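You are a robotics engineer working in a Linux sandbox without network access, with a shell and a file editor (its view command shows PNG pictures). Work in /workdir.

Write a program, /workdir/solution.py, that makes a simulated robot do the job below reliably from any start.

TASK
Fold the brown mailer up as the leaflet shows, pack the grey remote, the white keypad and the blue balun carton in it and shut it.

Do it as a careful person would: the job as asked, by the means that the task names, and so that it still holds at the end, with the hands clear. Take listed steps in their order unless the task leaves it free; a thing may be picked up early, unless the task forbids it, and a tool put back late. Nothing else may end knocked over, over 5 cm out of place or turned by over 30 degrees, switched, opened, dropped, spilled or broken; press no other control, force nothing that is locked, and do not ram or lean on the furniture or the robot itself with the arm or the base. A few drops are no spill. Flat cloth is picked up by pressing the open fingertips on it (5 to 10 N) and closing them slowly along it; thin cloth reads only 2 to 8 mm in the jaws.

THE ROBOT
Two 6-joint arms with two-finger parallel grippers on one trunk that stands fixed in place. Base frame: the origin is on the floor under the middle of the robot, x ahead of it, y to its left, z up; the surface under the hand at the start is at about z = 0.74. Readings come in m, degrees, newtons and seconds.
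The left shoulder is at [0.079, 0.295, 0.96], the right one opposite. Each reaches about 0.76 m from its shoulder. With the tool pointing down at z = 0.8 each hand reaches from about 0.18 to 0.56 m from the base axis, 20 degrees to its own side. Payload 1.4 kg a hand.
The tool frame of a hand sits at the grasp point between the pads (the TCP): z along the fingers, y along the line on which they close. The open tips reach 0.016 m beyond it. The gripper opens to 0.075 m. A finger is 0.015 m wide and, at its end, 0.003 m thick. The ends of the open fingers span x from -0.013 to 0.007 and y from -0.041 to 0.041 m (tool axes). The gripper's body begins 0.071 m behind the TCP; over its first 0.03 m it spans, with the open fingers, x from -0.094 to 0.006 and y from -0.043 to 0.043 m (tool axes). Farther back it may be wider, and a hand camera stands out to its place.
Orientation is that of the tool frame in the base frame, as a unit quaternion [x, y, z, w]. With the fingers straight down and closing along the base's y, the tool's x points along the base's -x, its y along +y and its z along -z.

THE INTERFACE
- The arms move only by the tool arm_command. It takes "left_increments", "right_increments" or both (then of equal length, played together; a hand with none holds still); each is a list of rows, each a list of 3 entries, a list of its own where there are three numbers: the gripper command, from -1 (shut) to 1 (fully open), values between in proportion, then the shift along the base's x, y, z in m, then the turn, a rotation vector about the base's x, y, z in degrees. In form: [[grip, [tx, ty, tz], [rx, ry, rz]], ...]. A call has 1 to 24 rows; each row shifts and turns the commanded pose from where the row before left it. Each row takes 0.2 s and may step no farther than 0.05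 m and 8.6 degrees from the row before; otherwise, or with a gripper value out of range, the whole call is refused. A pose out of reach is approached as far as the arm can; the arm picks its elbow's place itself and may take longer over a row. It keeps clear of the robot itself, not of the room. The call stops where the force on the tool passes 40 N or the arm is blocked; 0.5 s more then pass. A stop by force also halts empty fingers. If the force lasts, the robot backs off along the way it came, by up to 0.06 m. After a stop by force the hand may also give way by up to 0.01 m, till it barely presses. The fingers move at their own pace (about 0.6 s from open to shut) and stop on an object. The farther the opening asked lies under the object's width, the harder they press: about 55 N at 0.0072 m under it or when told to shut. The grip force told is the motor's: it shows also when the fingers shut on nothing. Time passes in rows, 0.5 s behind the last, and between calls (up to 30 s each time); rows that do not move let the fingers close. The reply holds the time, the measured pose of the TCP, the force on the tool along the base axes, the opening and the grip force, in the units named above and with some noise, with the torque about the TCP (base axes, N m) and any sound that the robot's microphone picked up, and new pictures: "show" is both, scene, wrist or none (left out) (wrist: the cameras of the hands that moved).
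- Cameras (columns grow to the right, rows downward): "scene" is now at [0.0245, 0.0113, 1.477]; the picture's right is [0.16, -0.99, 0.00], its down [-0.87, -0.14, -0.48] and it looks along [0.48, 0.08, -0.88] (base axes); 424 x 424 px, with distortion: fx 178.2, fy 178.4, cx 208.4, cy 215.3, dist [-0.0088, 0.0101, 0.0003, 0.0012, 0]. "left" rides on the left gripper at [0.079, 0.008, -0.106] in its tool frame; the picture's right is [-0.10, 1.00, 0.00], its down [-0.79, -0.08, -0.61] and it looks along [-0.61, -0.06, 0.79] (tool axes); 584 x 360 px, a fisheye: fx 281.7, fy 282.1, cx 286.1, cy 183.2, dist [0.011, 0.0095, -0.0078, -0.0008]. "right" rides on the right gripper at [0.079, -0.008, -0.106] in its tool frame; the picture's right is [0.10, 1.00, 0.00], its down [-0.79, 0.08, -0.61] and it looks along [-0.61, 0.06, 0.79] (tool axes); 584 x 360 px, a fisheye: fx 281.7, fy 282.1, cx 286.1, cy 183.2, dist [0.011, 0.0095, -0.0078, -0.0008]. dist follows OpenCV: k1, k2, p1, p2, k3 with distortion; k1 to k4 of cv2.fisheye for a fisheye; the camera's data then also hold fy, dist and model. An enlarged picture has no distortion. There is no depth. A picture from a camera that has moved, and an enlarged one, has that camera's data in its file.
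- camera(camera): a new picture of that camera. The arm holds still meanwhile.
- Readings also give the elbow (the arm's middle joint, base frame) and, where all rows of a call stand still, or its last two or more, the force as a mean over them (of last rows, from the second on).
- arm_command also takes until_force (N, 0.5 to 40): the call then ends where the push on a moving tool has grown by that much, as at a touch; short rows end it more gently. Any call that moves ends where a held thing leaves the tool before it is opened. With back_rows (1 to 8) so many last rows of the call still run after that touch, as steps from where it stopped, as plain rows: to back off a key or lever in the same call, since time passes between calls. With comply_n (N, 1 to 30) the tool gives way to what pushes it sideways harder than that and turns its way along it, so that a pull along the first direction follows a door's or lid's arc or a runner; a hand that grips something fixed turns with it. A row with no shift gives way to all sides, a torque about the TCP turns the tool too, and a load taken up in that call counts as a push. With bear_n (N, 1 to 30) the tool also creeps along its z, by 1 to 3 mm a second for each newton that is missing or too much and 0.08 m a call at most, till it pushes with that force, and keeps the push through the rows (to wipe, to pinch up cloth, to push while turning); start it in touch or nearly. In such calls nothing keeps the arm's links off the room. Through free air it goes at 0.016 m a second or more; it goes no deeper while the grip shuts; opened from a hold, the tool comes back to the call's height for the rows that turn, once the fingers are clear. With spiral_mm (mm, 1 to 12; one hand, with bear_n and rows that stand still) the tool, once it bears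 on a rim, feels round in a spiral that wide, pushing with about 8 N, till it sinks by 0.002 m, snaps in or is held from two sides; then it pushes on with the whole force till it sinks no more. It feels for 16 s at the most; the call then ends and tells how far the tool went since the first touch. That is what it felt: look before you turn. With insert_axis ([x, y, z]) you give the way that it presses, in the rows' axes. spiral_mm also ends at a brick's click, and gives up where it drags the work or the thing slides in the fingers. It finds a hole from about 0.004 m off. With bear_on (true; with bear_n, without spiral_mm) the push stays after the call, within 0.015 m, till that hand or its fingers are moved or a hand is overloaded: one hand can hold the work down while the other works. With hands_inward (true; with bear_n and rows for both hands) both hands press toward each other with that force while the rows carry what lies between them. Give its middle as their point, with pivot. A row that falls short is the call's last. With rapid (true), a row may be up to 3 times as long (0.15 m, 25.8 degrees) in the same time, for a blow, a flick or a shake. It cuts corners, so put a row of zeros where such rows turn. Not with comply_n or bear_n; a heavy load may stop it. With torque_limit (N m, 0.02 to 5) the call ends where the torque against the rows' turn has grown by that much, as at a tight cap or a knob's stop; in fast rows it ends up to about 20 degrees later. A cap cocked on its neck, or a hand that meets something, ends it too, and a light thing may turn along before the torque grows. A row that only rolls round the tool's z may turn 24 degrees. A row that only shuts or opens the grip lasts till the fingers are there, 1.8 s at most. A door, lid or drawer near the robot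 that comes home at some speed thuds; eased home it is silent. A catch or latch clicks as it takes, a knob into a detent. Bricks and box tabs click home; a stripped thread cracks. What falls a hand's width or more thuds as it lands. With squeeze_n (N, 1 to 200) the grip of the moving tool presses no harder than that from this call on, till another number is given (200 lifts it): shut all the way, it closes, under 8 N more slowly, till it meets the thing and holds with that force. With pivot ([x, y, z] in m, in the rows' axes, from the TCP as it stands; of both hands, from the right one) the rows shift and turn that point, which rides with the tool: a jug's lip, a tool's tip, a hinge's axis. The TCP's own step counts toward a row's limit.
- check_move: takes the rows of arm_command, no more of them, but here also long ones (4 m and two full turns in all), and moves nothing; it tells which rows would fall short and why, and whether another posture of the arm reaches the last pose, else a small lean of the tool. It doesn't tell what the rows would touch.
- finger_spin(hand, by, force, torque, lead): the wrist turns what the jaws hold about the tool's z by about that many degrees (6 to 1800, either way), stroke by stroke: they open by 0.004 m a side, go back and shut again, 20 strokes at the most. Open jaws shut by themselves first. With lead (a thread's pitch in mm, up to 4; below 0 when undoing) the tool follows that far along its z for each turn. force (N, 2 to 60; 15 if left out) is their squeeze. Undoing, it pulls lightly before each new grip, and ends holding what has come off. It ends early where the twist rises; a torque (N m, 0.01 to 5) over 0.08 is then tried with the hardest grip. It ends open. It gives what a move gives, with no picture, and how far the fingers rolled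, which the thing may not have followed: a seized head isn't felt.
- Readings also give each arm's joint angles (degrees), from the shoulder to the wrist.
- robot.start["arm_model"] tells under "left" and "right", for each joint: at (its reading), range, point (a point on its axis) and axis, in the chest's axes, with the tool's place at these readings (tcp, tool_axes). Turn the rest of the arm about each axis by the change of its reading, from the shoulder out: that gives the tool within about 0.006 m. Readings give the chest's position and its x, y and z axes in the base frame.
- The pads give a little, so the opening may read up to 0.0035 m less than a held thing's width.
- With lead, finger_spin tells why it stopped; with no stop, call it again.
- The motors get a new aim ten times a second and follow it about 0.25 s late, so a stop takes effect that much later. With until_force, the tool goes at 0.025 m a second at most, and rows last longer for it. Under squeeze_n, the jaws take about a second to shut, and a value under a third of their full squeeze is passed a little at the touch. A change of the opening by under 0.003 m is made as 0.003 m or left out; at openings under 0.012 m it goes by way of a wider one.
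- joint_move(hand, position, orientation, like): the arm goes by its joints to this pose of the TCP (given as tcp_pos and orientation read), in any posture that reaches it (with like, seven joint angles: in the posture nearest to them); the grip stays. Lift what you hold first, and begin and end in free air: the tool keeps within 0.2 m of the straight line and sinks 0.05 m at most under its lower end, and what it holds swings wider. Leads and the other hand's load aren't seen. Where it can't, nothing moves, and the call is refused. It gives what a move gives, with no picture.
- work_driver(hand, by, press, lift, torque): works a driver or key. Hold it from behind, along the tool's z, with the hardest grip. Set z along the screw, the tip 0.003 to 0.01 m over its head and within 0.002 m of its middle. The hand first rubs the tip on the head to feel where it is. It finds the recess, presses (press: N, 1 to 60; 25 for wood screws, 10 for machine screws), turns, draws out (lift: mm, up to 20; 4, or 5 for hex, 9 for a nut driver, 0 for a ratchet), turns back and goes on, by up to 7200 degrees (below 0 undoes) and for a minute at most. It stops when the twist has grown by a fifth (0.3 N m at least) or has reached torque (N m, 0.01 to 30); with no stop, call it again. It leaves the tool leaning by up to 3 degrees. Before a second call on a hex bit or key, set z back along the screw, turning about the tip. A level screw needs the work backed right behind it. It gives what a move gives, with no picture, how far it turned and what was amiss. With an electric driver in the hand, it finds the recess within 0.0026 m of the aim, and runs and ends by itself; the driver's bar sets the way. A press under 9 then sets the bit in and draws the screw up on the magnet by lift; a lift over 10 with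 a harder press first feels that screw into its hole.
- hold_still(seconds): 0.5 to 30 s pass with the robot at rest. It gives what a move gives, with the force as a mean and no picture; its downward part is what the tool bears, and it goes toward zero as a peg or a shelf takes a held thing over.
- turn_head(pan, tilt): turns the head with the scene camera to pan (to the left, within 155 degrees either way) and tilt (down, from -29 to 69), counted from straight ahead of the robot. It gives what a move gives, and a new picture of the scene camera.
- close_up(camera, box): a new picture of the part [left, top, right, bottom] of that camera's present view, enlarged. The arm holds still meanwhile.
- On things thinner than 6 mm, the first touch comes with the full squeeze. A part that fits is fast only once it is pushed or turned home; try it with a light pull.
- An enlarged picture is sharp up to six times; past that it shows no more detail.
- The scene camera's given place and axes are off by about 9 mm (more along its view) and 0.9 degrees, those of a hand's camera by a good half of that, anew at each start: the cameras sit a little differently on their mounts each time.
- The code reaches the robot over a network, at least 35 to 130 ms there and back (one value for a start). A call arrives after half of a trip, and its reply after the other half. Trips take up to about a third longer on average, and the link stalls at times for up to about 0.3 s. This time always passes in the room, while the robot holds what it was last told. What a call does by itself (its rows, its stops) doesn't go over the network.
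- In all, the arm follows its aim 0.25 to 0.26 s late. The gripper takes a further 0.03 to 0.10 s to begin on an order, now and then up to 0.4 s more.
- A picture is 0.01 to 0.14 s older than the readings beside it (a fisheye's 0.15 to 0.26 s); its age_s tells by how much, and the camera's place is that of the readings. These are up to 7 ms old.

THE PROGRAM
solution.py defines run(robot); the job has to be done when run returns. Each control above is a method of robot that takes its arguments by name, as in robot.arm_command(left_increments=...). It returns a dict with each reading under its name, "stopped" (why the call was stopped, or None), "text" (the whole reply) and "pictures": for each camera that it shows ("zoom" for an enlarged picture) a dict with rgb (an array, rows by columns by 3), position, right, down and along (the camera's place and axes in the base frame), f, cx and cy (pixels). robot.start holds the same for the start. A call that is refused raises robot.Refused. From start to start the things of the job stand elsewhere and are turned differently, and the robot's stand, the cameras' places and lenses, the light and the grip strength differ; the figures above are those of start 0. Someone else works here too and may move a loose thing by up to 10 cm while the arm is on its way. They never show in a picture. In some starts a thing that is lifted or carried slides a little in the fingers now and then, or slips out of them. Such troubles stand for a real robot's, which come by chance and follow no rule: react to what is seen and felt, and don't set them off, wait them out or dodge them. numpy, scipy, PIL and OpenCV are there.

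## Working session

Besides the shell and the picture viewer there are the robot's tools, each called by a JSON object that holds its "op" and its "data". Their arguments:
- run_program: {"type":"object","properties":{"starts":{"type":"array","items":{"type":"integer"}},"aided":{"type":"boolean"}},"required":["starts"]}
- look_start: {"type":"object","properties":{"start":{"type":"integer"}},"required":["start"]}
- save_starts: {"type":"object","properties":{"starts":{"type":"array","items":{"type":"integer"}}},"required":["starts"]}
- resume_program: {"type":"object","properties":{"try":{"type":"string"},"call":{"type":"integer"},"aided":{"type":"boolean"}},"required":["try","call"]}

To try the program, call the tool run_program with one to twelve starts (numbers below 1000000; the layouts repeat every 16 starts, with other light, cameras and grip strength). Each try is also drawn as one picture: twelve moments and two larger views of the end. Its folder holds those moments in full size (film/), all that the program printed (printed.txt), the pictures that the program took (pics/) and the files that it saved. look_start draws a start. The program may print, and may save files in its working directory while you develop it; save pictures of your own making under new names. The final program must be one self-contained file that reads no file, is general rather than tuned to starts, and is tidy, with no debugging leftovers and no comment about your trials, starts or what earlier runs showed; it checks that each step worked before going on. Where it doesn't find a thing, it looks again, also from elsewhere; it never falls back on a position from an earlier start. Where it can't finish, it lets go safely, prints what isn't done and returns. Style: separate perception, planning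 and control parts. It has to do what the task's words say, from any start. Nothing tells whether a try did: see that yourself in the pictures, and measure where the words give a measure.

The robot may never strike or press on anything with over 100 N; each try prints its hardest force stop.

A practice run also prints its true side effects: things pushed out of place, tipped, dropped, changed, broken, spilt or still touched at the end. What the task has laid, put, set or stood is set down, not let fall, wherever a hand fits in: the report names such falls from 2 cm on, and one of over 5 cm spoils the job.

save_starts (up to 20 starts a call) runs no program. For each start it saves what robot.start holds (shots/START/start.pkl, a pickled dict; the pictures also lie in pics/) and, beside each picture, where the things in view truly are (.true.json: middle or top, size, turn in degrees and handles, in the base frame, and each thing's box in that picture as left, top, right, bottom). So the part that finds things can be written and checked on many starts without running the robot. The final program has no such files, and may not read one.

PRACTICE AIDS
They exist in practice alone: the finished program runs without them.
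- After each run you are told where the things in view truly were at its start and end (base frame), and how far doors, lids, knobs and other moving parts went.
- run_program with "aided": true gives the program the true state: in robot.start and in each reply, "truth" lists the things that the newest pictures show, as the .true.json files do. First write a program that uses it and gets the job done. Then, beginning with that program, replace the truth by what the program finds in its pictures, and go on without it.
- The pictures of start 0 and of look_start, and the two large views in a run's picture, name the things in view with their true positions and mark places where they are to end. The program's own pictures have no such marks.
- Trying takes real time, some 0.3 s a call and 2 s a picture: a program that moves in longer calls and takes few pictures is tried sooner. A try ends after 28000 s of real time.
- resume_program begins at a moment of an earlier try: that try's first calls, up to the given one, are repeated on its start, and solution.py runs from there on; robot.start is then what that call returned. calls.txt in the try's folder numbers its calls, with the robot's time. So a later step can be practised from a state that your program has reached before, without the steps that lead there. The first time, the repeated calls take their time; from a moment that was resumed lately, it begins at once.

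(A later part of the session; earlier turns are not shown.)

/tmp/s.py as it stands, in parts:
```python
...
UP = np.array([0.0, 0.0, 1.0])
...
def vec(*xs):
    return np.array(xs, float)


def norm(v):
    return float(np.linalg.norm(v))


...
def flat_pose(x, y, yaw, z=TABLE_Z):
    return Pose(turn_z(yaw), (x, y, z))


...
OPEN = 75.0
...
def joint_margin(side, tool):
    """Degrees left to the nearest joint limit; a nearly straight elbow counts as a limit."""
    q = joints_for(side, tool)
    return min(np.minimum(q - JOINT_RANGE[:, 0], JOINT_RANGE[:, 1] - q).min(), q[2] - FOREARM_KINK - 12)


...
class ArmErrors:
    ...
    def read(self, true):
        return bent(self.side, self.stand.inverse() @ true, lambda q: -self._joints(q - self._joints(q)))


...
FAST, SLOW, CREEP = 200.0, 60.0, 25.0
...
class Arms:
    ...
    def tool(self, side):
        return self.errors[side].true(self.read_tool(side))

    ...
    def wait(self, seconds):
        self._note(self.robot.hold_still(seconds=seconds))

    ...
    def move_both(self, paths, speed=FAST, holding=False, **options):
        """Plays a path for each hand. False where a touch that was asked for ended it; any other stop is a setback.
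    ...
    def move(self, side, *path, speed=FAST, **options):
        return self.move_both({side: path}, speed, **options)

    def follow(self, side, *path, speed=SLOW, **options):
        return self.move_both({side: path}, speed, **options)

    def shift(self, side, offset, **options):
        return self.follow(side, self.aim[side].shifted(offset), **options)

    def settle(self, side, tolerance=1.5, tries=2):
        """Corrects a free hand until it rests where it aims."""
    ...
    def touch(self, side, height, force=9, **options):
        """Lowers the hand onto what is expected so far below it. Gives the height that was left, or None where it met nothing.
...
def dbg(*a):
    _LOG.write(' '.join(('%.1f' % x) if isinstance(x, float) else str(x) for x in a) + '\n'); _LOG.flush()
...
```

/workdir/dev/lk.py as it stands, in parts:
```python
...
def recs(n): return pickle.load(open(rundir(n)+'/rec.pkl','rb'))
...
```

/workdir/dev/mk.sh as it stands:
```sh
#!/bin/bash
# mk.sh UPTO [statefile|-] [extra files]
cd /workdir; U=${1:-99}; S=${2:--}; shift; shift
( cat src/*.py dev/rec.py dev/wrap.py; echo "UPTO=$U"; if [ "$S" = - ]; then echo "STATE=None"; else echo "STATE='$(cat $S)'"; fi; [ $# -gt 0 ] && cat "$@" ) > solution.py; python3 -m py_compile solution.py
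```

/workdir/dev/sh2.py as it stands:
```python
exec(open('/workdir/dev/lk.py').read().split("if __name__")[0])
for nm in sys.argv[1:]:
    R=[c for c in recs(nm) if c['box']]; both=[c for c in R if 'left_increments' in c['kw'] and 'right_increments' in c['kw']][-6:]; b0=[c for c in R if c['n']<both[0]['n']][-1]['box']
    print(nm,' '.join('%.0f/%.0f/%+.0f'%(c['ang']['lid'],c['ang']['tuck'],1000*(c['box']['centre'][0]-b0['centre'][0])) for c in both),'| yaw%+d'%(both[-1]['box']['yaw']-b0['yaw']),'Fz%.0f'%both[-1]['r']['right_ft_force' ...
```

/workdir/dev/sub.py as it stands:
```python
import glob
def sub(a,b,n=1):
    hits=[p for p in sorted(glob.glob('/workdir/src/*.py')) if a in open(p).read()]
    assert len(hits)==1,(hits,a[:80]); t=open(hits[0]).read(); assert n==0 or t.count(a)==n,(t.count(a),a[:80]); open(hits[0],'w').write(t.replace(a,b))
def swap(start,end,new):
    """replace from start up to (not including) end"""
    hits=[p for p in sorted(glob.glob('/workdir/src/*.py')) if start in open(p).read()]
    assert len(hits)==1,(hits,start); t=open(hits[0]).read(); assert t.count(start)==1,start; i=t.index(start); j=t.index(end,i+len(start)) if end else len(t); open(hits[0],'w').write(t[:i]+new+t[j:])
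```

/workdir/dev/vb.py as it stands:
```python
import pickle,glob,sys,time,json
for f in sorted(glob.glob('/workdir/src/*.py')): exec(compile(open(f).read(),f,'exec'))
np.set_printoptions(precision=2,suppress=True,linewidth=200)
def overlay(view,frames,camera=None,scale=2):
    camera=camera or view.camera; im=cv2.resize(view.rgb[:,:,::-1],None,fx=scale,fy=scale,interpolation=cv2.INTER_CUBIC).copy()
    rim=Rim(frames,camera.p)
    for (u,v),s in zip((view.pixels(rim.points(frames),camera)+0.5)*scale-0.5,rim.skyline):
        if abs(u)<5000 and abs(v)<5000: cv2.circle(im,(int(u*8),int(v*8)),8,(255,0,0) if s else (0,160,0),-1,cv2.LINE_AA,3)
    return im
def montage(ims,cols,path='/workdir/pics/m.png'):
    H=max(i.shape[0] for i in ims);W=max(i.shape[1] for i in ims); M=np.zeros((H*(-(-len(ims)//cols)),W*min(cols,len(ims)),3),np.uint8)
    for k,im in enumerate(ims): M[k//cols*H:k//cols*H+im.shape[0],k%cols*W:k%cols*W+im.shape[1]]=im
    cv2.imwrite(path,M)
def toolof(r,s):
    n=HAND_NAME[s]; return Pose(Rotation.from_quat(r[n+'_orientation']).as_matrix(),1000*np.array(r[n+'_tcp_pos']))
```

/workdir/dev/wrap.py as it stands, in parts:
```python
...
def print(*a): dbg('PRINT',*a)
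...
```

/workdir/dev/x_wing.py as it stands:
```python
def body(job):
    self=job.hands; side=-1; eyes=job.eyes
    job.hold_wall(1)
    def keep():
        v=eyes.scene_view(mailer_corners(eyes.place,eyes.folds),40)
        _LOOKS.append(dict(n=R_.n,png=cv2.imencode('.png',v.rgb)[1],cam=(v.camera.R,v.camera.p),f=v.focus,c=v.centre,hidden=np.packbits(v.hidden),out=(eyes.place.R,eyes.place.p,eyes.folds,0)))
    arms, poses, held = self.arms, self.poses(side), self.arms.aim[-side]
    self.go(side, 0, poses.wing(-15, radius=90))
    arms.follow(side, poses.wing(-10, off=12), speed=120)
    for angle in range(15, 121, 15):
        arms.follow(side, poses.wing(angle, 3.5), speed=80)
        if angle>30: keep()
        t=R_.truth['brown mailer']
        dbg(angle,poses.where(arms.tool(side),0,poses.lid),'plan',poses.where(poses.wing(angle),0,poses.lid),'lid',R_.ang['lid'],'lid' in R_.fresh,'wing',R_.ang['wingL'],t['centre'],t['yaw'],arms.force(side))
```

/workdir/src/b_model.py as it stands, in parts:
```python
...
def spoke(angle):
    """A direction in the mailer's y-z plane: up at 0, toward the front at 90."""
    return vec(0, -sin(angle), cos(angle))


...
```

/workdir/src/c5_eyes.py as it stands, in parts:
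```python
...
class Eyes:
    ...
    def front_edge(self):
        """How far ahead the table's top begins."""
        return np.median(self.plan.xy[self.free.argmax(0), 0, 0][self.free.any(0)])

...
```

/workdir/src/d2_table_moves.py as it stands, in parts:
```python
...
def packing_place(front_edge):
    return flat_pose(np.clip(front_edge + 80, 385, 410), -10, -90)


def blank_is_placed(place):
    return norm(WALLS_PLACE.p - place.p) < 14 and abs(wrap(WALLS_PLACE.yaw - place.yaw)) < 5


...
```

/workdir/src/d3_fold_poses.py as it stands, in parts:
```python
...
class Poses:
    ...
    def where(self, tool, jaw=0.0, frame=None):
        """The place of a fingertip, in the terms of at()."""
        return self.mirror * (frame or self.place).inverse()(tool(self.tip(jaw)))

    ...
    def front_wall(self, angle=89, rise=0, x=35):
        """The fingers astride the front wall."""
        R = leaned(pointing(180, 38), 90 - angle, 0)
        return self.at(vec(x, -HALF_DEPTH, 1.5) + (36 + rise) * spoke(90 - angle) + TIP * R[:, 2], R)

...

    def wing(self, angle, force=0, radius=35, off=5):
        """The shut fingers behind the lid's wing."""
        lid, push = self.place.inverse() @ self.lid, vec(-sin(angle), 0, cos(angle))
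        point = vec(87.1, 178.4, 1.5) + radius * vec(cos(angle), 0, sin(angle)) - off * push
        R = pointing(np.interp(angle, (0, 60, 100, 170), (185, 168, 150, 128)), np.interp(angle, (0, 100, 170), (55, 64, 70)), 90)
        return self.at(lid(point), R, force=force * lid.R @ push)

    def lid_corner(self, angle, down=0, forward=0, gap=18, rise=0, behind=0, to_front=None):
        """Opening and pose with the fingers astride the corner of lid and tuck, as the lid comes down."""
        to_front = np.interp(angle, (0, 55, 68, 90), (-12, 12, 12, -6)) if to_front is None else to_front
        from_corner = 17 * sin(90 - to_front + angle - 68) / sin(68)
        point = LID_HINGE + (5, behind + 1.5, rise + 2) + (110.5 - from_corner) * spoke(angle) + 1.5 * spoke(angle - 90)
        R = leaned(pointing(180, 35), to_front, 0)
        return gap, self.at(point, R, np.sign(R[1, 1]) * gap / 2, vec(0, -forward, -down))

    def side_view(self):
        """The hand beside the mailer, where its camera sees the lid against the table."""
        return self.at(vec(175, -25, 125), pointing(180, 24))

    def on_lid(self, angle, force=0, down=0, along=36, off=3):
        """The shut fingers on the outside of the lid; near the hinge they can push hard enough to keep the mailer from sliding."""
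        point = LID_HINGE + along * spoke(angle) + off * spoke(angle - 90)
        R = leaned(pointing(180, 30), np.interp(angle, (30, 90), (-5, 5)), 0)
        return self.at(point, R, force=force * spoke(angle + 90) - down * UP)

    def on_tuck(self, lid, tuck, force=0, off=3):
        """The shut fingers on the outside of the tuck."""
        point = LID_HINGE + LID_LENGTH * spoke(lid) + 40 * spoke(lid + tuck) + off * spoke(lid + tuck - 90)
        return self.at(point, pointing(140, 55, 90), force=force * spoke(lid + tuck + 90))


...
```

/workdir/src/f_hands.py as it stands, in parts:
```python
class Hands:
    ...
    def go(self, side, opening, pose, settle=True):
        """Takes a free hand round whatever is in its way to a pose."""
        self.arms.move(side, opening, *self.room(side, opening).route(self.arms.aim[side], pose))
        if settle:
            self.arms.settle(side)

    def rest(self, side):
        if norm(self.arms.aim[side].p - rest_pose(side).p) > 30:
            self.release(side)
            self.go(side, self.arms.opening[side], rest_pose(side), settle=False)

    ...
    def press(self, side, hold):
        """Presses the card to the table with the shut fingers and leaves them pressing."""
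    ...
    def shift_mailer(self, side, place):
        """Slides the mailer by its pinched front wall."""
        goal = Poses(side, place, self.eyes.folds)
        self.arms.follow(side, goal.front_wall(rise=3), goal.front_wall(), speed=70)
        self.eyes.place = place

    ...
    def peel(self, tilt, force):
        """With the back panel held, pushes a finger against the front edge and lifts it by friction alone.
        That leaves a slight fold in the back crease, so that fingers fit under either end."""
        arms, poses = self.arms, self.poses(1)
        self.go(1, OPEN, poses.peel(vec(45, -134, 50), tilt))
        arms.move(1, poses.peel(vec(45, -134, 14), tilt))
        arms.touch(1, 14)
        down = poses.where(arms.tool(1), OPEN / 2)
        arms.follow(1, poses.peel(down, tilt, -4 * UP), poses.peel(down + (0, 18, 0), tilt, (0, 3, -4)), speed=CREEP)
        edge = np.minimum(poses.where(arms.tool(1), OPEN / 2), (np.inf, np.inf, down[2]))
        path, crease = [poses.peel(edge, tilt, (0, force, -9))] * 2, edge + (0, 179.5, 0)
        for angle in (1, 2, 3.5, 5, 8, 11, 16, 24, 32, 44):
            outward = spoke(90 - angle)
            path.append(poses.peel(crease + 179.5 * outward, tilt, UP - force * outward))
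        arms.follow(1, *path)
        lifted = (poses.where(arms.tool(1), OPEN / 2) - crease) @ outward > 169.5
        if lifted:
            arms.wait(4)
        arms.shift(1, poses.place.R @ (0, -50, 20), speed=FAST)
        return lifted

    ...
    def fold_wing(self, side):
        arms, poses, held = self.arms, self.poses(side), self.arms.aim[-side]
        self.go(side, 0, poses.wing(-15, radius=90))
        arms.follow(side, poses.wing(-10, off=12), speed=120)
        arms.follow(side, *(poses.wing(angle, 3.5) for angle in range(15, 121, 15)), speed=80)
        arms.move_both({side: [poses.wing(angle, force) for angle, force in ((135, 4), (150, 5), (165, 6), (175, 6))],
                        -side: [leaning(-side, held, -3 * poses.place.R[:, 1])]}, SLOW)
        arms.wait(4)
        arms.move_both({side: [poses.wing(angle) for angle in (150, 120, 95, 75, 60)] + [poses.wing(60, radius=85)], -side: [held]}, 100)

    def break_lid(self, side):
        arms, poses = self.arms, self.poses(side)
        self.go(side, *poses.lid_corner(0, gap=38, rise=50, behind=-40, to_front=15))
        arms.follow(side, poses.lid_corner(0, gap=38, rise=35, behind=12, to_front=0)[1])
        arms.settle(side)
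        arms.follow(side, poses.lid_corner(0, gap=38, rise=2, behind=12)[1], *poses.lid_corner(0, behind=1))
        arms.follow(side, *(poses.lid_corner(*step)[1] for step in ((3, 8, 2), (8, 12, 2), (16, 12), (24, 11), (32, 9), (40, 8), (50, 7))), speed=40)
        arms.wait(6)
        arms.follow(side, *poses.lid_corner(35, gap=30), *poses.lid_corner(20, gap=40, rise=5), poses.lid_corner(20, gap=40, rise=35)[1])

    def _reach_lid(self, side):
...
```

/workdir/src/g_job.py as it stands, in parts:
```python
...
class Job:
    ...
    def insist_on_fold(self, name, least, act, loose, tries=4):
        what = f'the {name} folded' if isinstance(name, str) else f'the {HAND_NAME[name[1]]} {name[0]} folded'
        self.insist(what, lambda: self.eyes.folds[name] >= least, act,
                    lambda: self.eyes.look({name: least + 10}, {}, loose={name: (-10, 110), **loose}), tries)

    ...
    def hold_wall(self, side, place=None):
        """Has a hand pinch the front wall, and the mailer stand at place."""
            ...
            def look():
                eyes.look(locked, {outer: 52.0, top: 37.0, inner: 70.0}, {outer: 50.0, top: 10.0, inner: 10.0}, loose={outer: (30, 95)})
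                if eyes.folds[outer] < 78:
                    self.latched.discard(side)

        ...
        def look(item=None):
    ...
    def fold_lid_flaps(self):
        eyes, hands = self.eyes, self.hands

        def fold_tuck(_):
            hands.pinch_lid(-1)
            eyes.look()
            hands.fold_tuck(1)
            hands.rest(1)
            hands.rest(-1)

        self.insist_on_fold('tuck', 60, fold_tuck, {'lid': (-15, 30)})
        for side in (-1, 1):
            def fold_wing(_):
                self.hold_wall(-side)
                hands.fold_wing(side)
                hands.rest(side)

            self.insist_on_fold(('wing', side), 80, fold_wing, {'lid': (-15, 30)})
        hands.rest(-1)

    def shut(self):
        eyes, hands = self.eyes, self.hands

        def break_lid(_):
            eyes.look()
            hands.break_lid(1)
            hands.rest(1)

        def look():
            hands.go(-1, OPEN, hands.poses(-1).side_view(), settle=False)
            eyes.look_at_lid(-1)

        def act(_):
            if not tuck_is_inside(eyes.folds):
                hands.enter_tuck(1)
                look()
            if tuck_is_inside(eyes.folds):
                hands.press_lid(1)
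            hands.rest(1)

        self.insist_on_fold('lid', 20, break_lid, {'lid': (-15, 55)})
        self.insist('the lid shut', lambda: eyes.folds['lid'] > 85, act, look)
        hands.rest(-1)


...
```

View /workdir/pics/m.png

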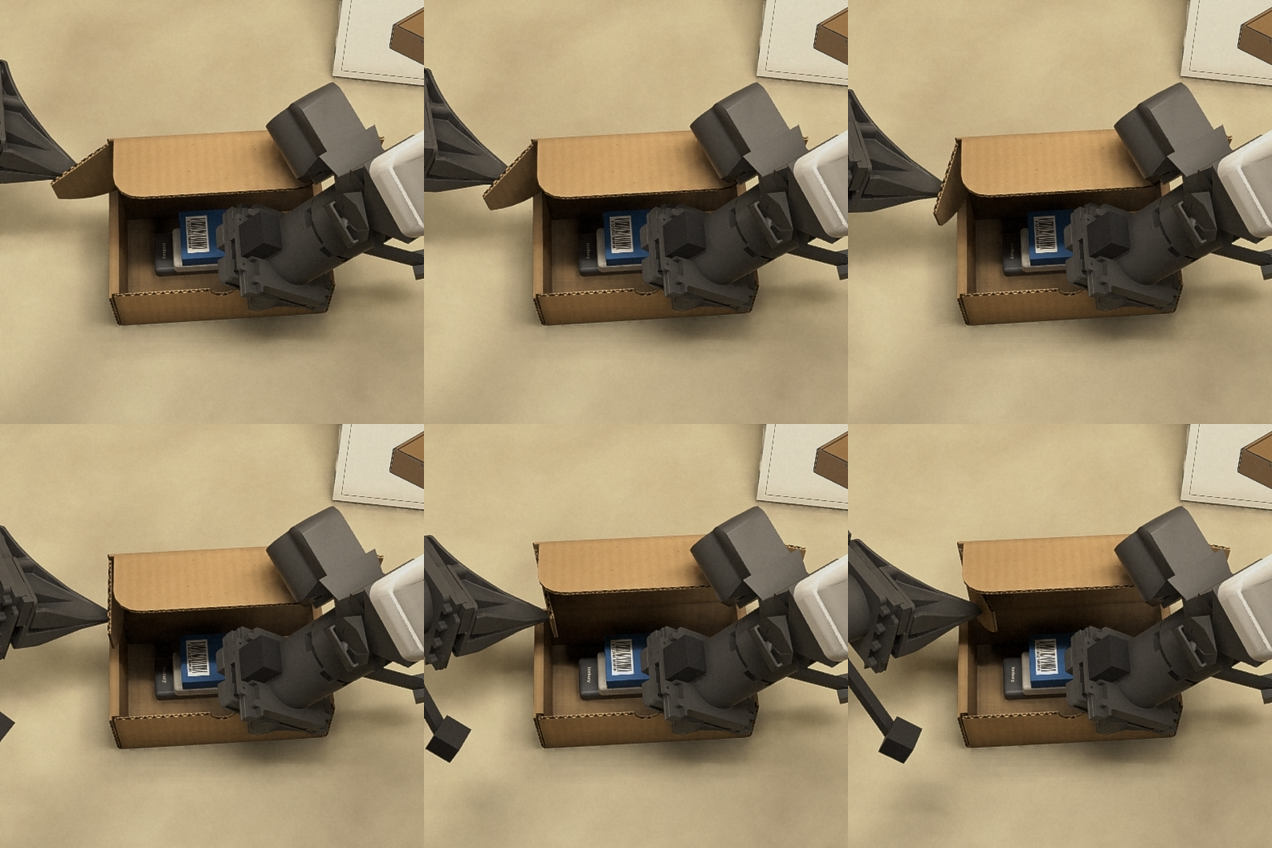

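```bash
cd /workdir; python3 - <<'E'
exec(open('/workdir/dev/vb.py').read())
for yaw in (-98,-90,-82):
  for x in (385,400,415,430):
    po=Poses(1,flat_pose(x,-10,yaw),{})
    print(yaw,x,[ [round(joint_margin(1,p[1])) for p in (po.lid_corner(s,gap=38,rise=35,behind=12,to_front=0),po.lid_corner(s,gap=38,rise=2,behind=12),po.lid_corner(s,gap=38,rise=2,behind=12,to_front=-5))] for s in (-12,0)])
E
grep -h "look.*" runs/116_start11[2-8]/log.txt | grep -c .; for r in 112 113 114 115 116 118; do grep -h "shift_mailer" runs/116_start$r/log.txt | tail -1; done
```

```text
-98 385 [[32, 22, 32], [36, 27, 37]]
-98 400 [[29, 18, 29], [33, 24, 34]]
-98 415 [[26, 12, 26], [31, 20, 31]]
-98 430 [[22, -12, 21], [28, 15, 28]]
-90 385 [[25, 10, 24], [29, 17, 29]]
-90 400 [[21, 2, 20], [26, 13, 26]]
-90 415 [[17, -12, 15], [23, 7, 22]]
-90 430 [[5, -12, -1], [19, -12, 18]]
-82 385 [[16, -12, 14], [21, 6, 20]]
-82 400 [[11, -12, 8], [18, -2, 16]]
-82 415 [[-6, -12, -12], [14, -12, 11]]
-82 430 [[-12, -12, -12], [8, -12, 1]]
304
> shift_mailer -1 (385,-10,-90) #559-560 t932 
> shift_mailer -1 (385,-10,-90) #371-372 t684 
> shift_mailer -1 (410,-10,-90) #413-414 t732 
> shift_mailer -1 (385,-10,-90) #421-422 t772 
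> shift_mailer -1 (385,-10,-90) #413-414 t749 
> shift_mailer -1 (385,-10,-90) #444-445 t820 
```

```bash
cd /workdir; python3 - <<'E'
exec(open('/workdir/dev/vb.py').read())
for yaw in (-115,-105,-96,-88):
  for x in (385,410,435):
    P=flat_pose(x,-10,yaw); r,l=Poses(1,P,{}),Poses(-1,P,{})
    print(yaw,x,[round(joint_margin(-1,p)) for p in (l.on_tuck(32,77,off=30),l.on_tuck(46,120,7),l.on_tuck(65,116,7),l.side_view(),l.front_wall())],[round(joint_margin(1,p)) for p in (r.on_lid(32,along=130,off=25),r.on_lid(32,off=10),r.on_lid(90,28),r.lid_corner(50,7)[1])])
E
```

```text
-115 385 [44, 42, 39, 18, 36] [43, 58, 65, 57]
-115 410 [48, 49, 45, 17, 34] [40, 54, 67, 62]
-115 435 [47, 50, 49, 12, 31] [37, 50, 64, 67]
-105 385 [37, 35, 32, 29, 51] [38, 51, 67, 57]
-105 410 [42, 41, 38, 27, 49] [35, 47, 64, 62]
-105 435 [48, 47, 44, 23, 46] [31, 43, 61, 67]
-96 385 [33, 30, 28, 38, 52] [32, 45, 63, 58]
-96 410 [38, 36, 33, 35, 55] [28, 40, 60, 63]
-96 435 [43, 41, 38, 33, 55] [24, 35, 57, 65]
-88 385 [31, 28, 25, 44, 48] [26, 38, 59, 60]
-88 410 [35, 33, 30, 42, 54] [22, 33, 56, 63]
-88 435 [36, 37, 35, 40, 59] [16, 27, 52, 60]
```

```bash
cd /workdir; python3 - <<'E'
exec(open('/workdir/dev/sub.py').read())
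sub('''def blank_is_placed(place):''','''def shutting_place(front_edge):
    return flat_pose(*packing_place(front_edge).p[:2], -96)


def blank_is_placed(place):''')
sub('''            self.insist_on_fold(('wing', side), 80, fold_wing, {'lid': (-15, 30)})
        hands.rest(-1)
''','''            self.insist_on_fold(('wing', side), 80, fold_wing, {'lid': (-15, 30)})
''')
sub('''        def break_lid(_):
            eyes.look()
            hands.break_lid(1)''','''        def break_lid(_):
            self.hold_wall(-1)
            hands.shift_mailer(-1, shutting_place(eyes.front_edge()))
            hands.rest(-1)
            eyes.look()
            hands.break_lid(1)''')
sub('''        self.insist_on_fold('lid', 20, break_lid, {'lid': (-15, 55)})
''','''        self.insist_on_fold('lid', 20, break_lid, {'lid': (-15, 55)})
        hands.rest(-1)
''')
swap("    def break_lid(self, side):","        arms.wait(6)",'''    def break_lid(self, side):
        """Takes the lid by its corner with the tuck and bends its hinge, so that it leans over the mailer."""
        arms, poses, start = self.arms, self.poses(side), self.eyes.folds['lid']
        self.go(side, *poses.lid_corner(start, gap=38, rise=50, behind=-40, to_front=15))
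        arms.follow(side, poses.lid_corner(start, gap=38, rise=35, behind=12, to_front=0)[1])
        arms.settle(side)
        arms.follow(side, poses.lid_corner(start, gap=38, rise=2, behind=12)[1], *poses.lid_corner(start, behind=1))
        steps = [step for step in ((8, 12, 2), (16, 12), (24, 11), (32, 9), (40, 8), (50, 7)) if step[0] > start + 3]
        arms.follow(side, *(poses.lid_corner(*step)[1] for step in [(start + 3, 8, 2)] + steps), speed=40)
''')
sub("np.interp(angle, (0, 55, 68, 90), (-12, 12, 12, -6))","np.interp(angle, (0, 55), (-12, 12))")
sub('''    def wing(self, angle, force=0, radius=35, off=5):
        """The shut fingers behind the lid's wing."""
''','''    def wing(self, angle, force=0, out=0, off=5):
        """The shut fingers behind the lid's wing, well in from its free edge."""
        radius = np.interp(angle, (30, 75, 120, 175), (34, 27, 27, 33)) + out
''')
sub("self.go(side, 0, poses.wing(-15, radius=90))","self.go(side, 0, poses.wing(-15, out=56))")
sub("[poses.wing(60, radius=85)]","[poses.wing(60, out=56)]")
sub("arms.follow(side, *(poses.wing(angle, 3.5) for angle in range(15, 121, 15)), speed=80)","arms.follow(side, *(poses.wing(angle, 3.5) for angle in range(15, 121, 15)), speed=45)")
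E
dev/mk.sh 99 runs/116_start116/state_535.b64; cat > dev/x_rest.py <<'E'
def body(job):
    job.fold_lid_flaps(); job.shut(); dbg('DONE')
E
dev/mk.sh 99 runs/116_start116/state_535.b64 dev/x_rest.py
```

```text
(no output)
```

{"op": "resume_program", "data": {"try": "116_start116", "call": 535, "aided": true}}

```text
start 116: the program ran to its end; ended at 1125 s after 88 calls; force stops 0; side effects: none; picture: runs/118_start116/film.png
truly, at the start (base frame, m): brown mailer middle [0.292, 0.028, 0.741], turned -104.0 degrees; grey remote middle [0.452, 0.37, 0.748], turned 15.0 degrees; brown mailer inside top [0.296, 0.027, 0.743], turned -104.0 degrees; white keypad middle [0.344, -0.412, 0.748], turned -164.0 degrees; blue balun carton middle [0.361, -0.259, 0.748], turned -52.0 degrees; brown mailer left outer wall middle [0.324, 0.156, 0.741], turned to -0.0 degrees (shut 90.0, open 0.0); brown mailer left back ear middle [0.407, 0.122, 0.741], turned to 0.0 degrees (shut 90.0, open 0.0); brown mailer back wall middle [0.379, 0.005, 0.741], turned to -0.0 degrees (shut 90.0, open 0.0); brown mailer left wall top middle [0.333, 0.191, 0.741], turned to 0.0 degrees (shut 90.0, open 0.0); brown mailer left front ear middle [0.235, 0.166, 0.741], turned to -0.0 degrees (shut 90.0, open 0.0); brown mailer front wall middle [0.205, 0.049, 0.741], turned to 0.0 degrees (shut 90.0, open 0.0); brown mailer left inner wall middle [0.342, 0.226, 0.741], turned to 0.0 degrees (shut 90.0, open 0.0); brown mailer left lid wing middle [0.492, 0.092, 0.741], turned to 0.0 degrees (shut 90.0, open 0.0); brown mailer lid middle [0.465, -0.016, 0.741], turned to -0.0 degrees (shut 90.0, open 0.0); brown mailer right inner wall middle [0.241, -0.171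, 0.741], turned to 0.0 degrees (shut 90.0, open 0.0); brown mailer right wall top middle [0.25, -0.136, 0.741], turned to 0.0 degrees (shut 90.0, open 0.0)
truly, at the end (base frame, m): brown mailer middle [0.43, -0.021, 0.741], turned -101.0 degrees; brown mailer right wall top middle [0.413, -0.115, 0.809], turned to 89.3 degrees (shut 90.0, open 0.0); brown mailer right front ear middle [0.381, -0.109, 0.774], turned to 89.5 degrees (shut 90.0, open 0.0); brown mailer right outer wall middle [0.412, -0.118, 0.775], turned to 89.6 degrees (shut 90.0, open 0.0); brown mailer right inner wall middle [0.413, -0.111, 0.776], turned to 90.1 degrees (shut 90.0, open 0.0); brown mailer right lid wing middle [0.415, -0.108, 0.781], turned to 89.1 degrees (shut 90.0, open 0.0); brown mailer left front ear middle [0.416, 0.078, 0.774], turned to 89.5 degrees (shut 90.0, open 0.0); brown mailer left wall top middle [0.448, 0.072, 0.808], turned to 93.4 degrees (shut 90.0, open 0.0); brown mailer left outer wall middle [0.448, 0.075, 0.775], turned to 89.6 degrees (shut 90.0, open 0.0); brown mailer left inner wall middle [0.447, 0.068, 0.775], turned to 86.0 degrees (shut 90.0, open 0.0); brown mailer left lid wing middle [0.448, 0.064, 0.781], turned to 89.1 degrees (shut 90.0, open 0.0); emitter middle [0.388, -0.63, 0.763], turned -90.0 degrees; brown mailer lid middle [0.431, -0.022, 0.806], turned to 91.5 degrees (shut 90.0, open 0.0); ribbed block middle [0.388, -0.63, 0.748], turned -90.0 degrees; brown mailer front wall middle [0.374, -0.011, 0.775], turned to 89.4 degrees (shut 90.0, open 0.0); brown mailer tuck flap middle [0.377, -0.012, 0.774], turned to 88.1 degrees (shut 90.0, open 0.0)
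truly, parts that move: brown mailer left outer wall turns from 90 (shut) to 0 (open) degrees: -0 at the start, -0 to 89.6 on the way, 89.6 at the end; brown mailer left back ear turns from 90 (shut) to 0 (open) degrees: 0 at the start, 0 to 0 on the way, 0 at the end; brown mailer back wall turns from 90 (shut) to 0 (open) degrees: -0 at the start, -0 to 91.1 on the way, 90.9 at the end; brown mailer left wall top turns from 90 (shut) to 0 (open) degrees: 0 at the start, 0 to 93.5 on the way, 93.4 at the end; brown mailer left front ear turns from 90 (shut) to 0 (open) degrees: -0 at the start, -0 to 89.5 on the way, 89.5 at the end; brown mailer front wall turns from 90 (shut) to 0 (open) degrees: 0 at the start, 0 to 89.4 on the way, 89.4 at the end; brown mailer left inner wall turns from 90 (shut) to 0 (open) degrees: 0 at the start, 0 to 89.6 on the way, 86 at the end; brown mailer left lid wing turns from 90 (shut) to 0 (open) degrees: 0 at the start, 0 to 146.8 on the way, 89.1 at the end
```

```bash
cd /workdir; cut -c1-150 runs/118_start116/log.txt; python3 dev/sh2.py 118; for r in 112 114 116; do grep -h "peel" runs/116_start$r/log.txt | tr '\n' ' '; echo; done
```

```text
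-- the left wing folded #535
> pinch_wall 1 #535-542 t954 
  look #543  (392,-5,-88) q0.99 err -0,-1,-0.0 lid=3/0
> fold_wing -1 #543-552 t973 
  look #554  (398,-7,-88) q0.85 err -2,1,0.7 lid=-11/-5 wingL=85/85?
-- the right wing folded #554
  look #558  (398,-7,-88) q0.99 err -2,1,0.6 front=89/89? lid=1/-1?
> pinch_wall -1 #558-565 t997 
  look #566  (400,-6,-88) q0.99 err -2,1,0.5 lid=1/-1?
> fold_wing 1 #566-576 t1017 
  look #578  (402,-5,-87) q1.00 err -2,0,0.5 lid=1/-6? wingR=85/85?
-- the lid folded #578
> shift_mailer -1 (385,-10,-96) #578-579 t1024 
  look #583  (390,-10,-95) q1.00 err -2,1,0.2 lid=1/-1?
> break_lid 1 #583-594 t1057 
  look #596  (421,-12,-92) q1.00 err -1,1,-0.1 lid=33/35?
-- the lid shut #596
> enter_tuck 1 #596-610 t1084 
  look #612  (428,-17,-101) q0.99 err 0,1,0.1 lid=90/78 tuck=88/99
  look #614  (429,-13,-101) q0.97 err -4,1,-0.2 lid=78/78 tuck=95/99
> press_lid 1 #614-616 t1109 
  look #620  (421,-26,-101) q0.98 err 2,1,0.7 lid=72/92 tuck=102/88
  look #622  (423,-22,-101) q0.92 err -2,2,0.4 lid=89/92 tuck=82/88
DONE
118 36/75/+0 43/104/+0 54/118/+9 60/115/+12 67/109/+12 74/103/+13 | yaw-9 Fz5 | end 91.5 88.1 maxF 27
> peel 4 15 #203-212 t277 False > peel 4 18 #212-222 t292 False > peel 6 14 #222-231 t305 False > peel 4 15 #244-255 t348 True 
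> peel 4 15 #109-118 t158 False > peel 4 18 #118-125 t170 False > peel 6 14 #125-134 t184 False > peel 4 15 #146-155 t220 False > peel 4 18 #155-166 t240 True 
> peel 4 15 #147-156 t227 False > peel 4 18 #156-163 t239 False > peel 6 14 #163-171 t256 True 
```

```bash
cd /workdir; python3 - <<'E'
exec(open('/workdir/dev/sub.py').read())
sub("(34, 27, 27, 33)","(34, 27, 29, 37)")
sub("((135, 4), (150, 5), (165, 6), (175, 6))","((135, 4), (150, 5), (165, 6.5), (175, 7))")
sub('''        arms.wait(4)
        arms.move_both({side: [poses.wing(angle)''','''        arms.wait(6)
        arms.move_both({side: [poses.wing(angle)''')
sub("self.insist_on_fold(('wing', side), 80,","self.insist_on_fold(('wing', side), 84,")
E
python3 dev/tr.py 116_start112 1 205 231 floor 1 back | cut -c1-100; python3 dev/tr.py 116_start112 1 246 255 floor 1 back | cut -c1-100; awk '/^-- the front folded/{f=1} /^-- the back/{f=0} f' runs/116_start112/log.txt | cut -c1-120
```

```text
205 hold [  45. -134.   53.] gap75 F [0. 0. 0.] back=-0 box 440 2 -64  
206 arm_ [  46. -135.   50.] gap75 F [-0. -1.  3.] back=-0 box 440 2 -64  
207 hold [  45. -134.   50.] gap75 F [ 1. -3.  2.] back=-0 box 440 2 -64  
208 arm_ [  46. -138.   15.] gap75 F [ 0. -1.  2.] back=-0 box 440 2 -64  
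209 arm_ [  45. -134.   -0.] gap75 F [1. 3. 3.] back=0 box 440 2 -64 row 6 (right hand): the force o
210 arm_ [  46. -120.    1.] gap75 F [ 0. -8.  2.] back=-0 box 440 2 -64  
211 arm_ [ 45. -44. 123.] gap75 F [ 1. -8. -0.] back=0 box 442 2 -63  
212 arm_ [ 45. -94. 140.] gap75 F [-0.  6.  1.] back=0 box 442 2 -63  
213 arm_ [  46. -136.   51.] gap75 F [0. 1. 2.] back=0 box 442 2 -63  
214 hold [  44. -132.   50.] gap75 F [0. 0. 2.] back=0 box 442 2 -63  
215 arm_ [  45. -135.   50.] gap75 F [ 0. -0.  0.] back=0 box 442 2 -63  
216 hold [  46. -136.   50.] gap75 F [1. 1. 0.] back=0 box 442 2 -63  
217 arm_ [  45. -134.   51.] gap75 F [ 1. -4.  1.] back=0 box 442 2 -63  
218 arm_ [  45. -138.   18.] gap75 F [0. 1. 2.] back=0 box 442 2 -63  
219 arm_ [  45. -135.   -0.] gap75 F [-0.  2.  2.] back=0 box 442 2 -63 row 6 (right hand): the forc
220 arm_ [  48. -119.    1.] gap75 F [ 1. -8.  1.] back=0 box 442 2 -63  
221 arm_ [ 48. -36. 124.] gap75 F [ 1. -7. -1.] back=0 box 444 2 -62  
222 arm_ [ 49. -88. 142.] gap75 F [-0.  7. -0.] back=0 box 444 2 -62  
223 arm_ [  45. -141.   53.] gap75 F [-0. -1.  2.] back=0 box 444 2 -62  
224 hold [  43. -136.   52.] gap75 F [1. 0. 2.] back=0 box 444 2 -62  
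225 arm_ [  45. -132.   51.] gap75 F [ 0. -6.  1.] back=0 box 444 2 -62  
226 hold [  45. -133.   51.] gap75 F [-0. -4.  1.] back=0 box 444 2 -62  
227 arm_ [  47. -138.   16.] gap75 F [-0. -1.  2.] back=0 box 444 2 -62  
228 arm_ [  46. -135.   -0.] gap75 F [ 1. -4.  0.] back=0 box 444 2 -62 row 5 (right hand): the forc
229 arm_ [  47. -116.    1.] gap75 F [ 1. -8.  2.] back=0 box 444 2 -62  
230 arm_ [ 50. -40. 125.] gap75 F [ 0. -8. -1.] back=-0 box 445 1 -62  
231 arm_ [ 52. -91. 143.] gap75 F [0. 5. 0.] back=-0 box 445 1 -62  
246 hold [  45. -130.   53.] gap75 F [ 0. -3.  1.] back=0 box 444 3 -62  
247 arm_ [  46. -135.   50.] gap75 F [0. 0. 2.] back=0 box 444 3 -62  
248 hold [  46. -137.   49.] gap75 F [-0.  1.  2.] back=0 box 444 3 -62  
249 arm_ [  45. -132.   51.] gap75 F [ 1. -5.  1.] back=0 box 444 3 -62  
250 arm_ [  45. -138.   14.] gap75 F [ 1. -0.  2.] back=0 box 444 3 -62  
251 arm_ [  45. -133.   -0.] gap75 F [-0. -4.  2.] back=0 box 444 3 -62 row 6 (right hand): the forc
252 arm_ [  47. -120.    1.] gap75 F [-0. -9.  1.] back=0 box 444 3 -62  
253 arm_ [ 48. -71. 123.] gap75 F [  0. -12.   2.] back=40 box 457 9 -62 tilt40  
254 hold [ 48. -71. 123.] gap75 F [  1. -10.   1.] back=40 box 457 9 -62 tilt40  
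255 arm_ [ 45. -95. 141.] gap75 F [-0.  5.  1.] back=11 box 446 3 -62 tilt11  
-- the front folded #194
> press -1 back panel #194-202 t260 
  look #203  (440,14,-63) q0.95 err -2,0,-0.2 
> peel 4 15 #203-212 t277 False
> peel 4 18 #212-222 t292 False
> peel 6 14 #222-231 t305 False
PRINT Setback, the front folded: the front edge slipped off the finger
> withdraw #231-234 t313 
  look #235  (443,14,-61) q0.96 err -1,-1,-0.5 front=1/1 back=1/0?
> press -1 back panel #235-243 t326 
  look #244  (443,14,-61) q0.96 err -1,-1,-0.5 
> peel 4 15 #244-255 t348 True
> reach_under_front #255-265 t370 
> press -1 floor, clear of the front #265-274 t381 
  look #275  (444,13,-60) q0.80 err -1,-0,-0.9 front=5/21 back=4/4
> fold_front 1 #275-278 t399 
  look #280  (450,14,-58) q0.90 err -2,0,-0.0 front=74/75 back=10/11
```

```bash
cd /workdir; cat > dev/x_peel.py <<'E'
def peel(self,tilt,force,groups):
    arms, poses = self.arms, self.poses(1)
    self.go(1, OPEN, poses.peel(vec(45, -134, 50), tilt))
    arms.move(1, poses.peel(vec(45, -134, 14), tilt))
    arms.touch(1, 14)
    down = poses.where(arms.tool(1), OPEN / 2)
    arms.follow(1, poses.peel(down, tilt, -4 * UP), poses.peel(down + (0, 18, 0), tilt, (0, 3, -4)), speed=CREEP)
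    edge = np.minimum(poses.where(arms.tool(1), OPEN / 2), (np.inf, np.inf, down[2])); crease = edge + (0, 179.5, 0)
    def st():
        w=poses.where(arms.tool(1), OPEN / 2); return '(%.1f,%.1f r%.1f F%s b%.0f)'%(w[1],w[2],norm((w-crease)[1:]),np.round(poses.place.R.T@arms.force(1))[1:],R_.truth['brown mailer']['tilt'])
    out=['z0 %.1f'%down[2],st()]
    for g in groups:
        path=[]
        for angle in g:
            outward = spoke(90 - angle)
            path.append(poses.peel(crease + 179.5 * outward, tilt, UP - force * outward) if angle else poses.peel(edge, tilt, (0, force, -9)))
        arms.follow(1,*path); out.append(st())
    dbg(tilt,force,*out)
    arms.shift(1, poses.place.R @ (0, -50, 20), speed=FAST)
def body(job):
    h=job.hands; h.press(-1,'back panel')
    for tilt,force in ((4,15),(4,18),(6,14),(4,15),(8,15),(2,15)):
        job.eyes.look()
        peel(h,tilt,force,[[0,0],[1,2,3.5,5,8]])
    for tilt,force in ((4,15),(4,18)):
        job.eyes.look()
        peel(h,tilt,force,[[0,0,1,2,3.5,5,8,11]])
E
dev/mk.sh 99 runs/116_start112/state_194.b64 dev/x_peel.py
```

```text
(no output)
```

{"op": "resume_program", "data": {"try": "116_start112", "call": 194, "aided": true}}

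```text
start 112: the program ran to its end; ended at 361 s after 94 calls; force stops 0; side effects: spares box back is still touched; picture: runs/119_start112/film.png
truly, at the start (base frame, m): brown mailer middle [0.393, 0.149, 0.741], turned -92.0 degrees; grey remote middle [0.303, 0.374, 0.748], turned -168.0 degrees; brown mailer inside top [0.397, 0.148, 0.743], turned -92.0 degrees; white keypad middle [0.37, -0.263, 0.748], turned -90.0 degrees; blue balun carton middle [0.577, -0.225, 0.748], turned 12.0 degrees; brown mailer right front ear middle [0.301, 0.031, 0.741], turned to -0.0 degrees (shut 90.0, open 0.0); brown mailer right inner wall middle [0.387, -0.056, 0.741], turned to 0.0 degrees (shut 90.0, open 0.0); brown mailer right wall top middle [0.388, -0.02, 0.741], turned to 0.0 degrees (shut 90.0, open 0.0); brown mailer right outer wall middle [0.389, 0.017, 0.741], turned to -0.0 degrees (shut 90.0, open 0.0); brown mailer front wall middle [0.304, 0.151, 0.741], turned to 0.0 degrees (shut 90.0, open 0.0); brown mailer left front ear middle [0.308, 0.271, 0.741], turned to -0.0 degrees (shut 90.0, open 0.0); brown mailer left outer wall middle [0.397, 0.28, 0.741], turned to -0.0 degrees (shut 90.0, open 0.0); brown mailer right back ear middle [0.478, 0.026, 0.741], turned to 0.0 degrees (shut 90.0, open 0.0); brown mailer left wall top middle [0.399, 0.317, 0.741], turned to 0.0 degrees (shut 90.0, open 0.0); brown mailer back wall middle [0.483, 0.146, 0.741], turned to -0.0 degrees (shut 90.0, open 0.0); brown mailer left inner wall middle [0.4, 0.354, 0.741], turned to 0.0 degrees (shut 90.0, open 0.0)
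truly, at the end (base frame, m): brown mailer middle [0.453, -0.001, 0.742], turned -59.0 degrees; grey remote middle [0.288, 0.39, 0.748], turned 169.0 degrees; brown mailer inside top [0.456, 0.001, 0.743], turned -59.0 degrees; white keypad middle [0.368, -0.366, 0.748], turned -92.0 degrees; blue balun carton middle [0.53, -0.306, 0.748], turned -51.0 degrees; brown mailer back wall middle [0.53, 0.046, 0.741], turned to 0.2 degrees (shut 90.0, open 0.0); brown mailer lid middle [0.605, 0.091, 0.741], turned to 0.0 degrees (shut 90.0, open 0.0); brown mailer front wall middle [0.376, -0.047, 0.742], turned to 0.1 degrees (shut 90.0, open 0.0); brown mailer left back ear middle [0.466, 0.148, 0.742], turned to 0.2 degrees (shut 90.0, open 0.0); brown mailer right front ear middle [0.439, -0.15, 0.742], turned to -0.0 degrees (shut 90.0, open 0.0); brown mailer left lid wing middle [0.548, 0.187, 0.742], turned to 0.2 degrees (shut 90.0, open 0.0); brown mailer left outer wall middle [0.384, 0.112, 0.742], turned to 0.1 degrees (shut 90.0, open 0.0); brown mailer right back ear middle [0.591, -0.058, 0.742], turned to 0.1 degrees (shut 90.0, open 0.0); brown mailer right outer wall middle [0.521, -0.114, 0.742], turned to 0.1 degrees (shut 90.0, open 0.0); brown mailer right lid wing middle [0.663, -0.005, 0.742], turned to 0.5 degrees (shut 90.0, open 0.0); brown mailer left wall top middle [0.365, 0.143, 0.742], turned to -0.1 degrees (shut 90.0, open 0.0)
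truly, parts that move: brown mailer right front ear turns from 90 (shut) to 0 (open) degrees: -0 at the start, -0.1 to -0 on the way, -0 at the end; brown mailer right inner wall turns from 90 (shut) to 0 (open) degrees: 0 at the start, 0 to 0.1 on the way, 0.1 at the end; brown mailer right wall top turns from 90 (shut) to 0 (open) degrees: 0 at the start, -0.1 to 0 on the way, -0.1 at the end; brown mailer right outer wall turns from 90 (shut) to 0 (open) degrees: -0 at the start, -0 to 0.9 on the way, 0.1 at the end; brown mailer front wall turns from 90 (shut) to 0 (open) degrees: 0 at the start, 0 to 4.3 on the way, 0.1 at the end; brown mailer left front ear turns from 90 (shut) to 0 (open) degrees: -0 at the start, -0.1 to -0 on the way, 0 at the end; brown mailer left outer wall turns from 90 (shut) to 0 (open) degrees: -0 at the start, -0.1 to 1.3 on the way, 0.1 at the end; brown mailer right back ear turns from 90 (shut) to 0 (open) degrees: 0 at the start, 0 to 0.1 on the way, 0.1 at the end
```

```bash
cd /workdir; cut -c1-200 runs/119_start112/log.txt
```

```text
> press -1 back panel #194-201 t259 
  look #202  (440,14,-63) q0.96 err -2,0,-0.2 
4 15 z0 -0.6 (-120.4,0.7 r179.5 F[-7.  3.] b0) (-118.0,0.5 r177.1 F[ 1. -2.] b0) (-114.3,26.4 r175.5 F[-7. -4.] b7)
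  look #214  (441,13,-62) q0.97 err -2,-1,-0.4 
4 18 z0 -0.4 (-119.8,-0.3 r179.5 F[-8.  2.] b0) (-117.4,0.5 r177.1 F[-3.  2.] b0) (-112.7,24.9 r174.2 F[-8. -5.] b7)
  look #225  (444,13,-61) q0.98 err -2,-1,-0.2 
6 14 z0 -0.3 (-120.0,-0.1 r179.5 F[-8.  2.] b0) (-118.4,0.4 r177.9 F[-0.  1.] b0) (-116.3,27.2 r177.9 F[-6. -4.] b7)
  look #236  (444,12,-61) q0.96 err -2,-1,-0.2 
4 15 z0 -0.4 (-119.7,-0.4 r179.5 F[-7.  1.] b0) (-117.9,0.0 r177.7 F[-6.  4.] b0) (-114.4,25.0 r176.0 F[-6. -4.] b7)
  look #247  (446,12,-60) q0.95 err -2,-1,-0.6 
8 15 z0 -0.4 (-119.8,0.3 r179.5 F[-7.  2.] b0) (-117.6,1.9 r177.3 F[-0. -2.] b0) (-115.6,27.1 r177.4 F[-6. -3.] b8)
  look #258  (446,12,-60) q0.94 err -2,-1,-0.5 
2 15 z0 -0.6 (-119.8,1.2 r179.5 F[-4.  4.] b0) (-117.6,0.6 r177.4 F[-5.  2.] b0) (-114.3,26.3 r176.1 F[-7. -4.] b7)
  look #269  (447,11,-59) q0.97 err -2,-1,-0.9 
4 15 z0 -0.4 (-120.1,1.1 r179.5 F[-9.  2.] b0) (-114.0,35.6 r177.2 F[-6. -5.] b10)
  look #279  (448,11,-59) q0.97 err -1,-1,-0.6 
4 18 z0 -0.4 (-119.6,1.5 r179.5 F[-9.  2.] b0) (-110.6,36.0 r174.3 F[-8. -3.] b9)
```

```bash
cd /workdir; python3 - <<'E'
s=open('/workdir/dev/x_peel.py').read()
s=s[:s.index('def body')]+'''def body(job):
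    h=job.hands; h.press(-1,'back panel')
    for g in ([[0,0,1,2,3.5,5,8,11,16]],[[0,0,1,2,3.5,5,8,11,16]],[[0,0,1,2,3.5,5,8,11,16,24]],[[0,0,1,2,3.5,5,8,11,16,24]],[[0,0,1,2,3.5,5,8,11,16,24,32]],[[0,0,1,2,3.5,5,8,11,16,24,32,44]]):
        job.eyes.look()
        peel(h,4,15,g)
'''
open('/workdir/dev/x_peel.py','w').write(s)
E
dev/mk.sh 99 runs/116_start112/state_194.b64 dev/x_peel.py; python3 - <<'E'
exec(open('/workdir/dev/lk.py').read().split("if __name__")[0])
for c in recs('116_start112'):
    if c['n'] in(211,221,253): print(c['n'],len(c['kw']['right_increments']),c['r']['time_s'],[np.round(1000*r[1][2],1) for r in c['kw']['right_increments']])
E
```

```text
211 19 275.8 [np.float64(4.2), np.float64(2.1), np.float64(2.1), np.float64(0.0), np.float64(7.6), np.float64(2.9), np.float64(4.4), np.float64(4.4), np.float64(8.7), np.float64(8.6), np.float64(7.0), np.float64(7.0), np.float64(10.8), np.float64(10.8), np.float64(6.8), np.float64(10.0), np.float64(8.7), np.float64(8.7), np.float64(8.7)]
221 19 290.4 [np.float64(6.0), np.float64(2.7), np.float64(2.7), np.float64(0.0), np.float64(7.1), np.float64(2.9), np.float64(4.3), np.float64(4.3), np.float64(8.6), np.float64(8.4), np.float64(6.8), np.float64(6.9), np.float64(10.6), np.float64(10.6), np.float64(6.5), np.float64(9.7), np.float64(8.4), np.float64(8.5), np.float64(8.5)]
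253 18 342.4 [np.float64(5.3), np.float64(3.1), np.float64(0.0), np.float64(7.7), np.float64(2.9), np.float64(4.4), np.float64(4.4), np.float64(8.7), np.float64(8.6), np.float64(7.0), np.float64(7.0), np.float64(10.8), np.float64(10.8), np.float64(6.7), np.float64(10.0), np.float64(8.7), np.float64(8.7), np.float64(8.7)]
```

{"op": "resume_program", "data": {"try": "116_start112", "call": 194, "aided": true}}

```text
start 112: the program ran to its end; ended at 338 s after 66 calls; force stops 0; side effects: spares box back is still touched; picture: runs/120_start112/film.png
truly, at the start (base frame, m): brown mailer middle [0.393, 0.149, 0.741], turned -92.0 degrees; grey remote middle [0.303, 0.374, 0.748], turned -168.0 degrees; brown mailer inside top [0.397, 0.148, 0.743], turned -92.0 degrees; white keypad middle [0.37, -0.263, 0.748], turned -90.0 degrees; blue balun carton middle [0.577, -0.225, 0.748], turned 12.0 degrees; brown mailer right front ear middle [0.301, 0.031, 0.741], turned to -0.0 degrees (shut 90.0, open 0.0); brown mailer right inner wall middle [0.387, -0.056, 0.741], turned to 0.0 degrees (shut 90.0, open 0.0); brown mailer right wall top middle [0.388, -0.02, 0.741], turned to 0.0 degrees (shut 90.0, open 0.0); brown mailer right outer wall middle [0.389, 0.017, 0.741], turned to -0.0 degrees (shut 90.0, open 0.0); brown mailer front wall middle [0.304, 0.151, 0.741], turned to 0.0 degrees (shut 90.0, open 0.0); brown mailer left front ear middle [0.308, 0.271, 0.741], turned to -0.0 degrees (shut 90.0, open 0.0); brown mailer left outer wall middle [0.397, 0.28, 0.741], turned to -0.0 degrees (shut 90.0, open 0.0); brown mailer right back ear middle [0.478, 0.026, 0.741], turned to 0.0 degrees (shut 90.0, open 0.0); brown mailer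 left wall top middle [0.399, 0.317, 0.741], turned to 0.0 degrees (shut 90.0, open 0.0); brown mailer back wall middle [0.483, 0.146, 0.741], turned to -0.0 degrees (shut 90.0, open 0.0); brown mailer left inner wall middle [0.4, 0.354, 0.741], turned to 0.0 degrees (shut 90.0, open 0.0)
truly, at the end (base frame, m): brown mailer middle [0.446, 0.0, 0.75], turned -62.0 degrees; grey remote middle [0.288, 0.39, 0.748], turned 169.0 degrees; brown mailer inside top [0.449, 0.002, 0.751], turned -62.0 degrees; white keypad middle [0.368, -0.366, 0.748], turned -92.0 degrees; blue balun carton middle [0.53, -0.306, 0.748], turned -51.0 degrees; brown mailer back wall middle [0.525, 0.043, 0.741], turned to 8.8 degrees (shut 90.0, open 0.0); brown mailer lid middle [0.602, 0.085, 0.742], turned to 0.3 degrees (shut 90.0, open 0.0); brown mailer left back ear middle [0.466, 0.148, 0.742], turned to 0.2 degrees (shut 90.0, open 0.0); brown mailer left lid wing middle [0.549, 0.183, 0.742], turned to 0.2 degrees (shut 90.0, open 0.0); brown mailer left outer wall middle [0.383, 0.117, 0.751], turned to 1.7 degrees (shut 90.0, open 0.0); brown mailer front wall middle [0.368, -0.042, 0.764], turned to 0.7 degrees (shut 90.0, open 0.0); brown mailer right back ear middle [0.58, -0.064, 0.742], turned to 0.1 degrees (shut 90.0, open 0.0); brown mailer right front ear middle [0.426, -0.147, 0.764], turned to -0.0 degrees (shut 90.0, open 0.0); brown mailer right lid wing middle [0.655, -0.014, 0.742], turned to 0.6 degrees (shut 90.0, open 0.0); brown mailer left wall top middle [0.366, 0.149, 0.752], turned to -0.0 degrees (shut 90.0, open 0.0); brown mailer tuck flap middle [0.677, 0.125, 0.742], turned to -0.0 degrees (shut 90.0, open 0.0)
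truly, parts that move: brown mailer right front ear turns from 90 (shut) to 0 (open) degrees: -0 at the start, -0 to -0 on the way, -0 at the end; brown mailer right inner wall turns from 90 (shut) to 0 (open) degrees: 0 at the start, 0 to 0 on the way, 0 at the end; brown mailer right wall top turns from 90 (shut) to 0 (open) degrees: 0 at the start, -0.1 to 0 on the way, -0 at the end; brown mailer right outer wall turns from 90 (shut) to 0 (open) degrees: -0 at the start, -0 to 1.9 on the way, 1.9 at the end; brown mailer front wall turns from 90 (shut) to 0 (open) degrees: 0 at the start, -0.2 to 7.1 on the way, 0.7 at the end; brown mailer left front ear turns from 90 (shut) to 0 (open) degrees: -0 at the start, -0 to -0 on the way, 0 at the end; brown mailer left outer wall turns from 90 (shut) to 0 (open) degrees: -0 at the start, -0 to 2.7 on the way, 1.7 at the end; brown mailer right back ear turns from 90 (shut) to 0 (open) degrees: 0 at the start, 0 to 0.1 on the way, 0.1 at the end
```

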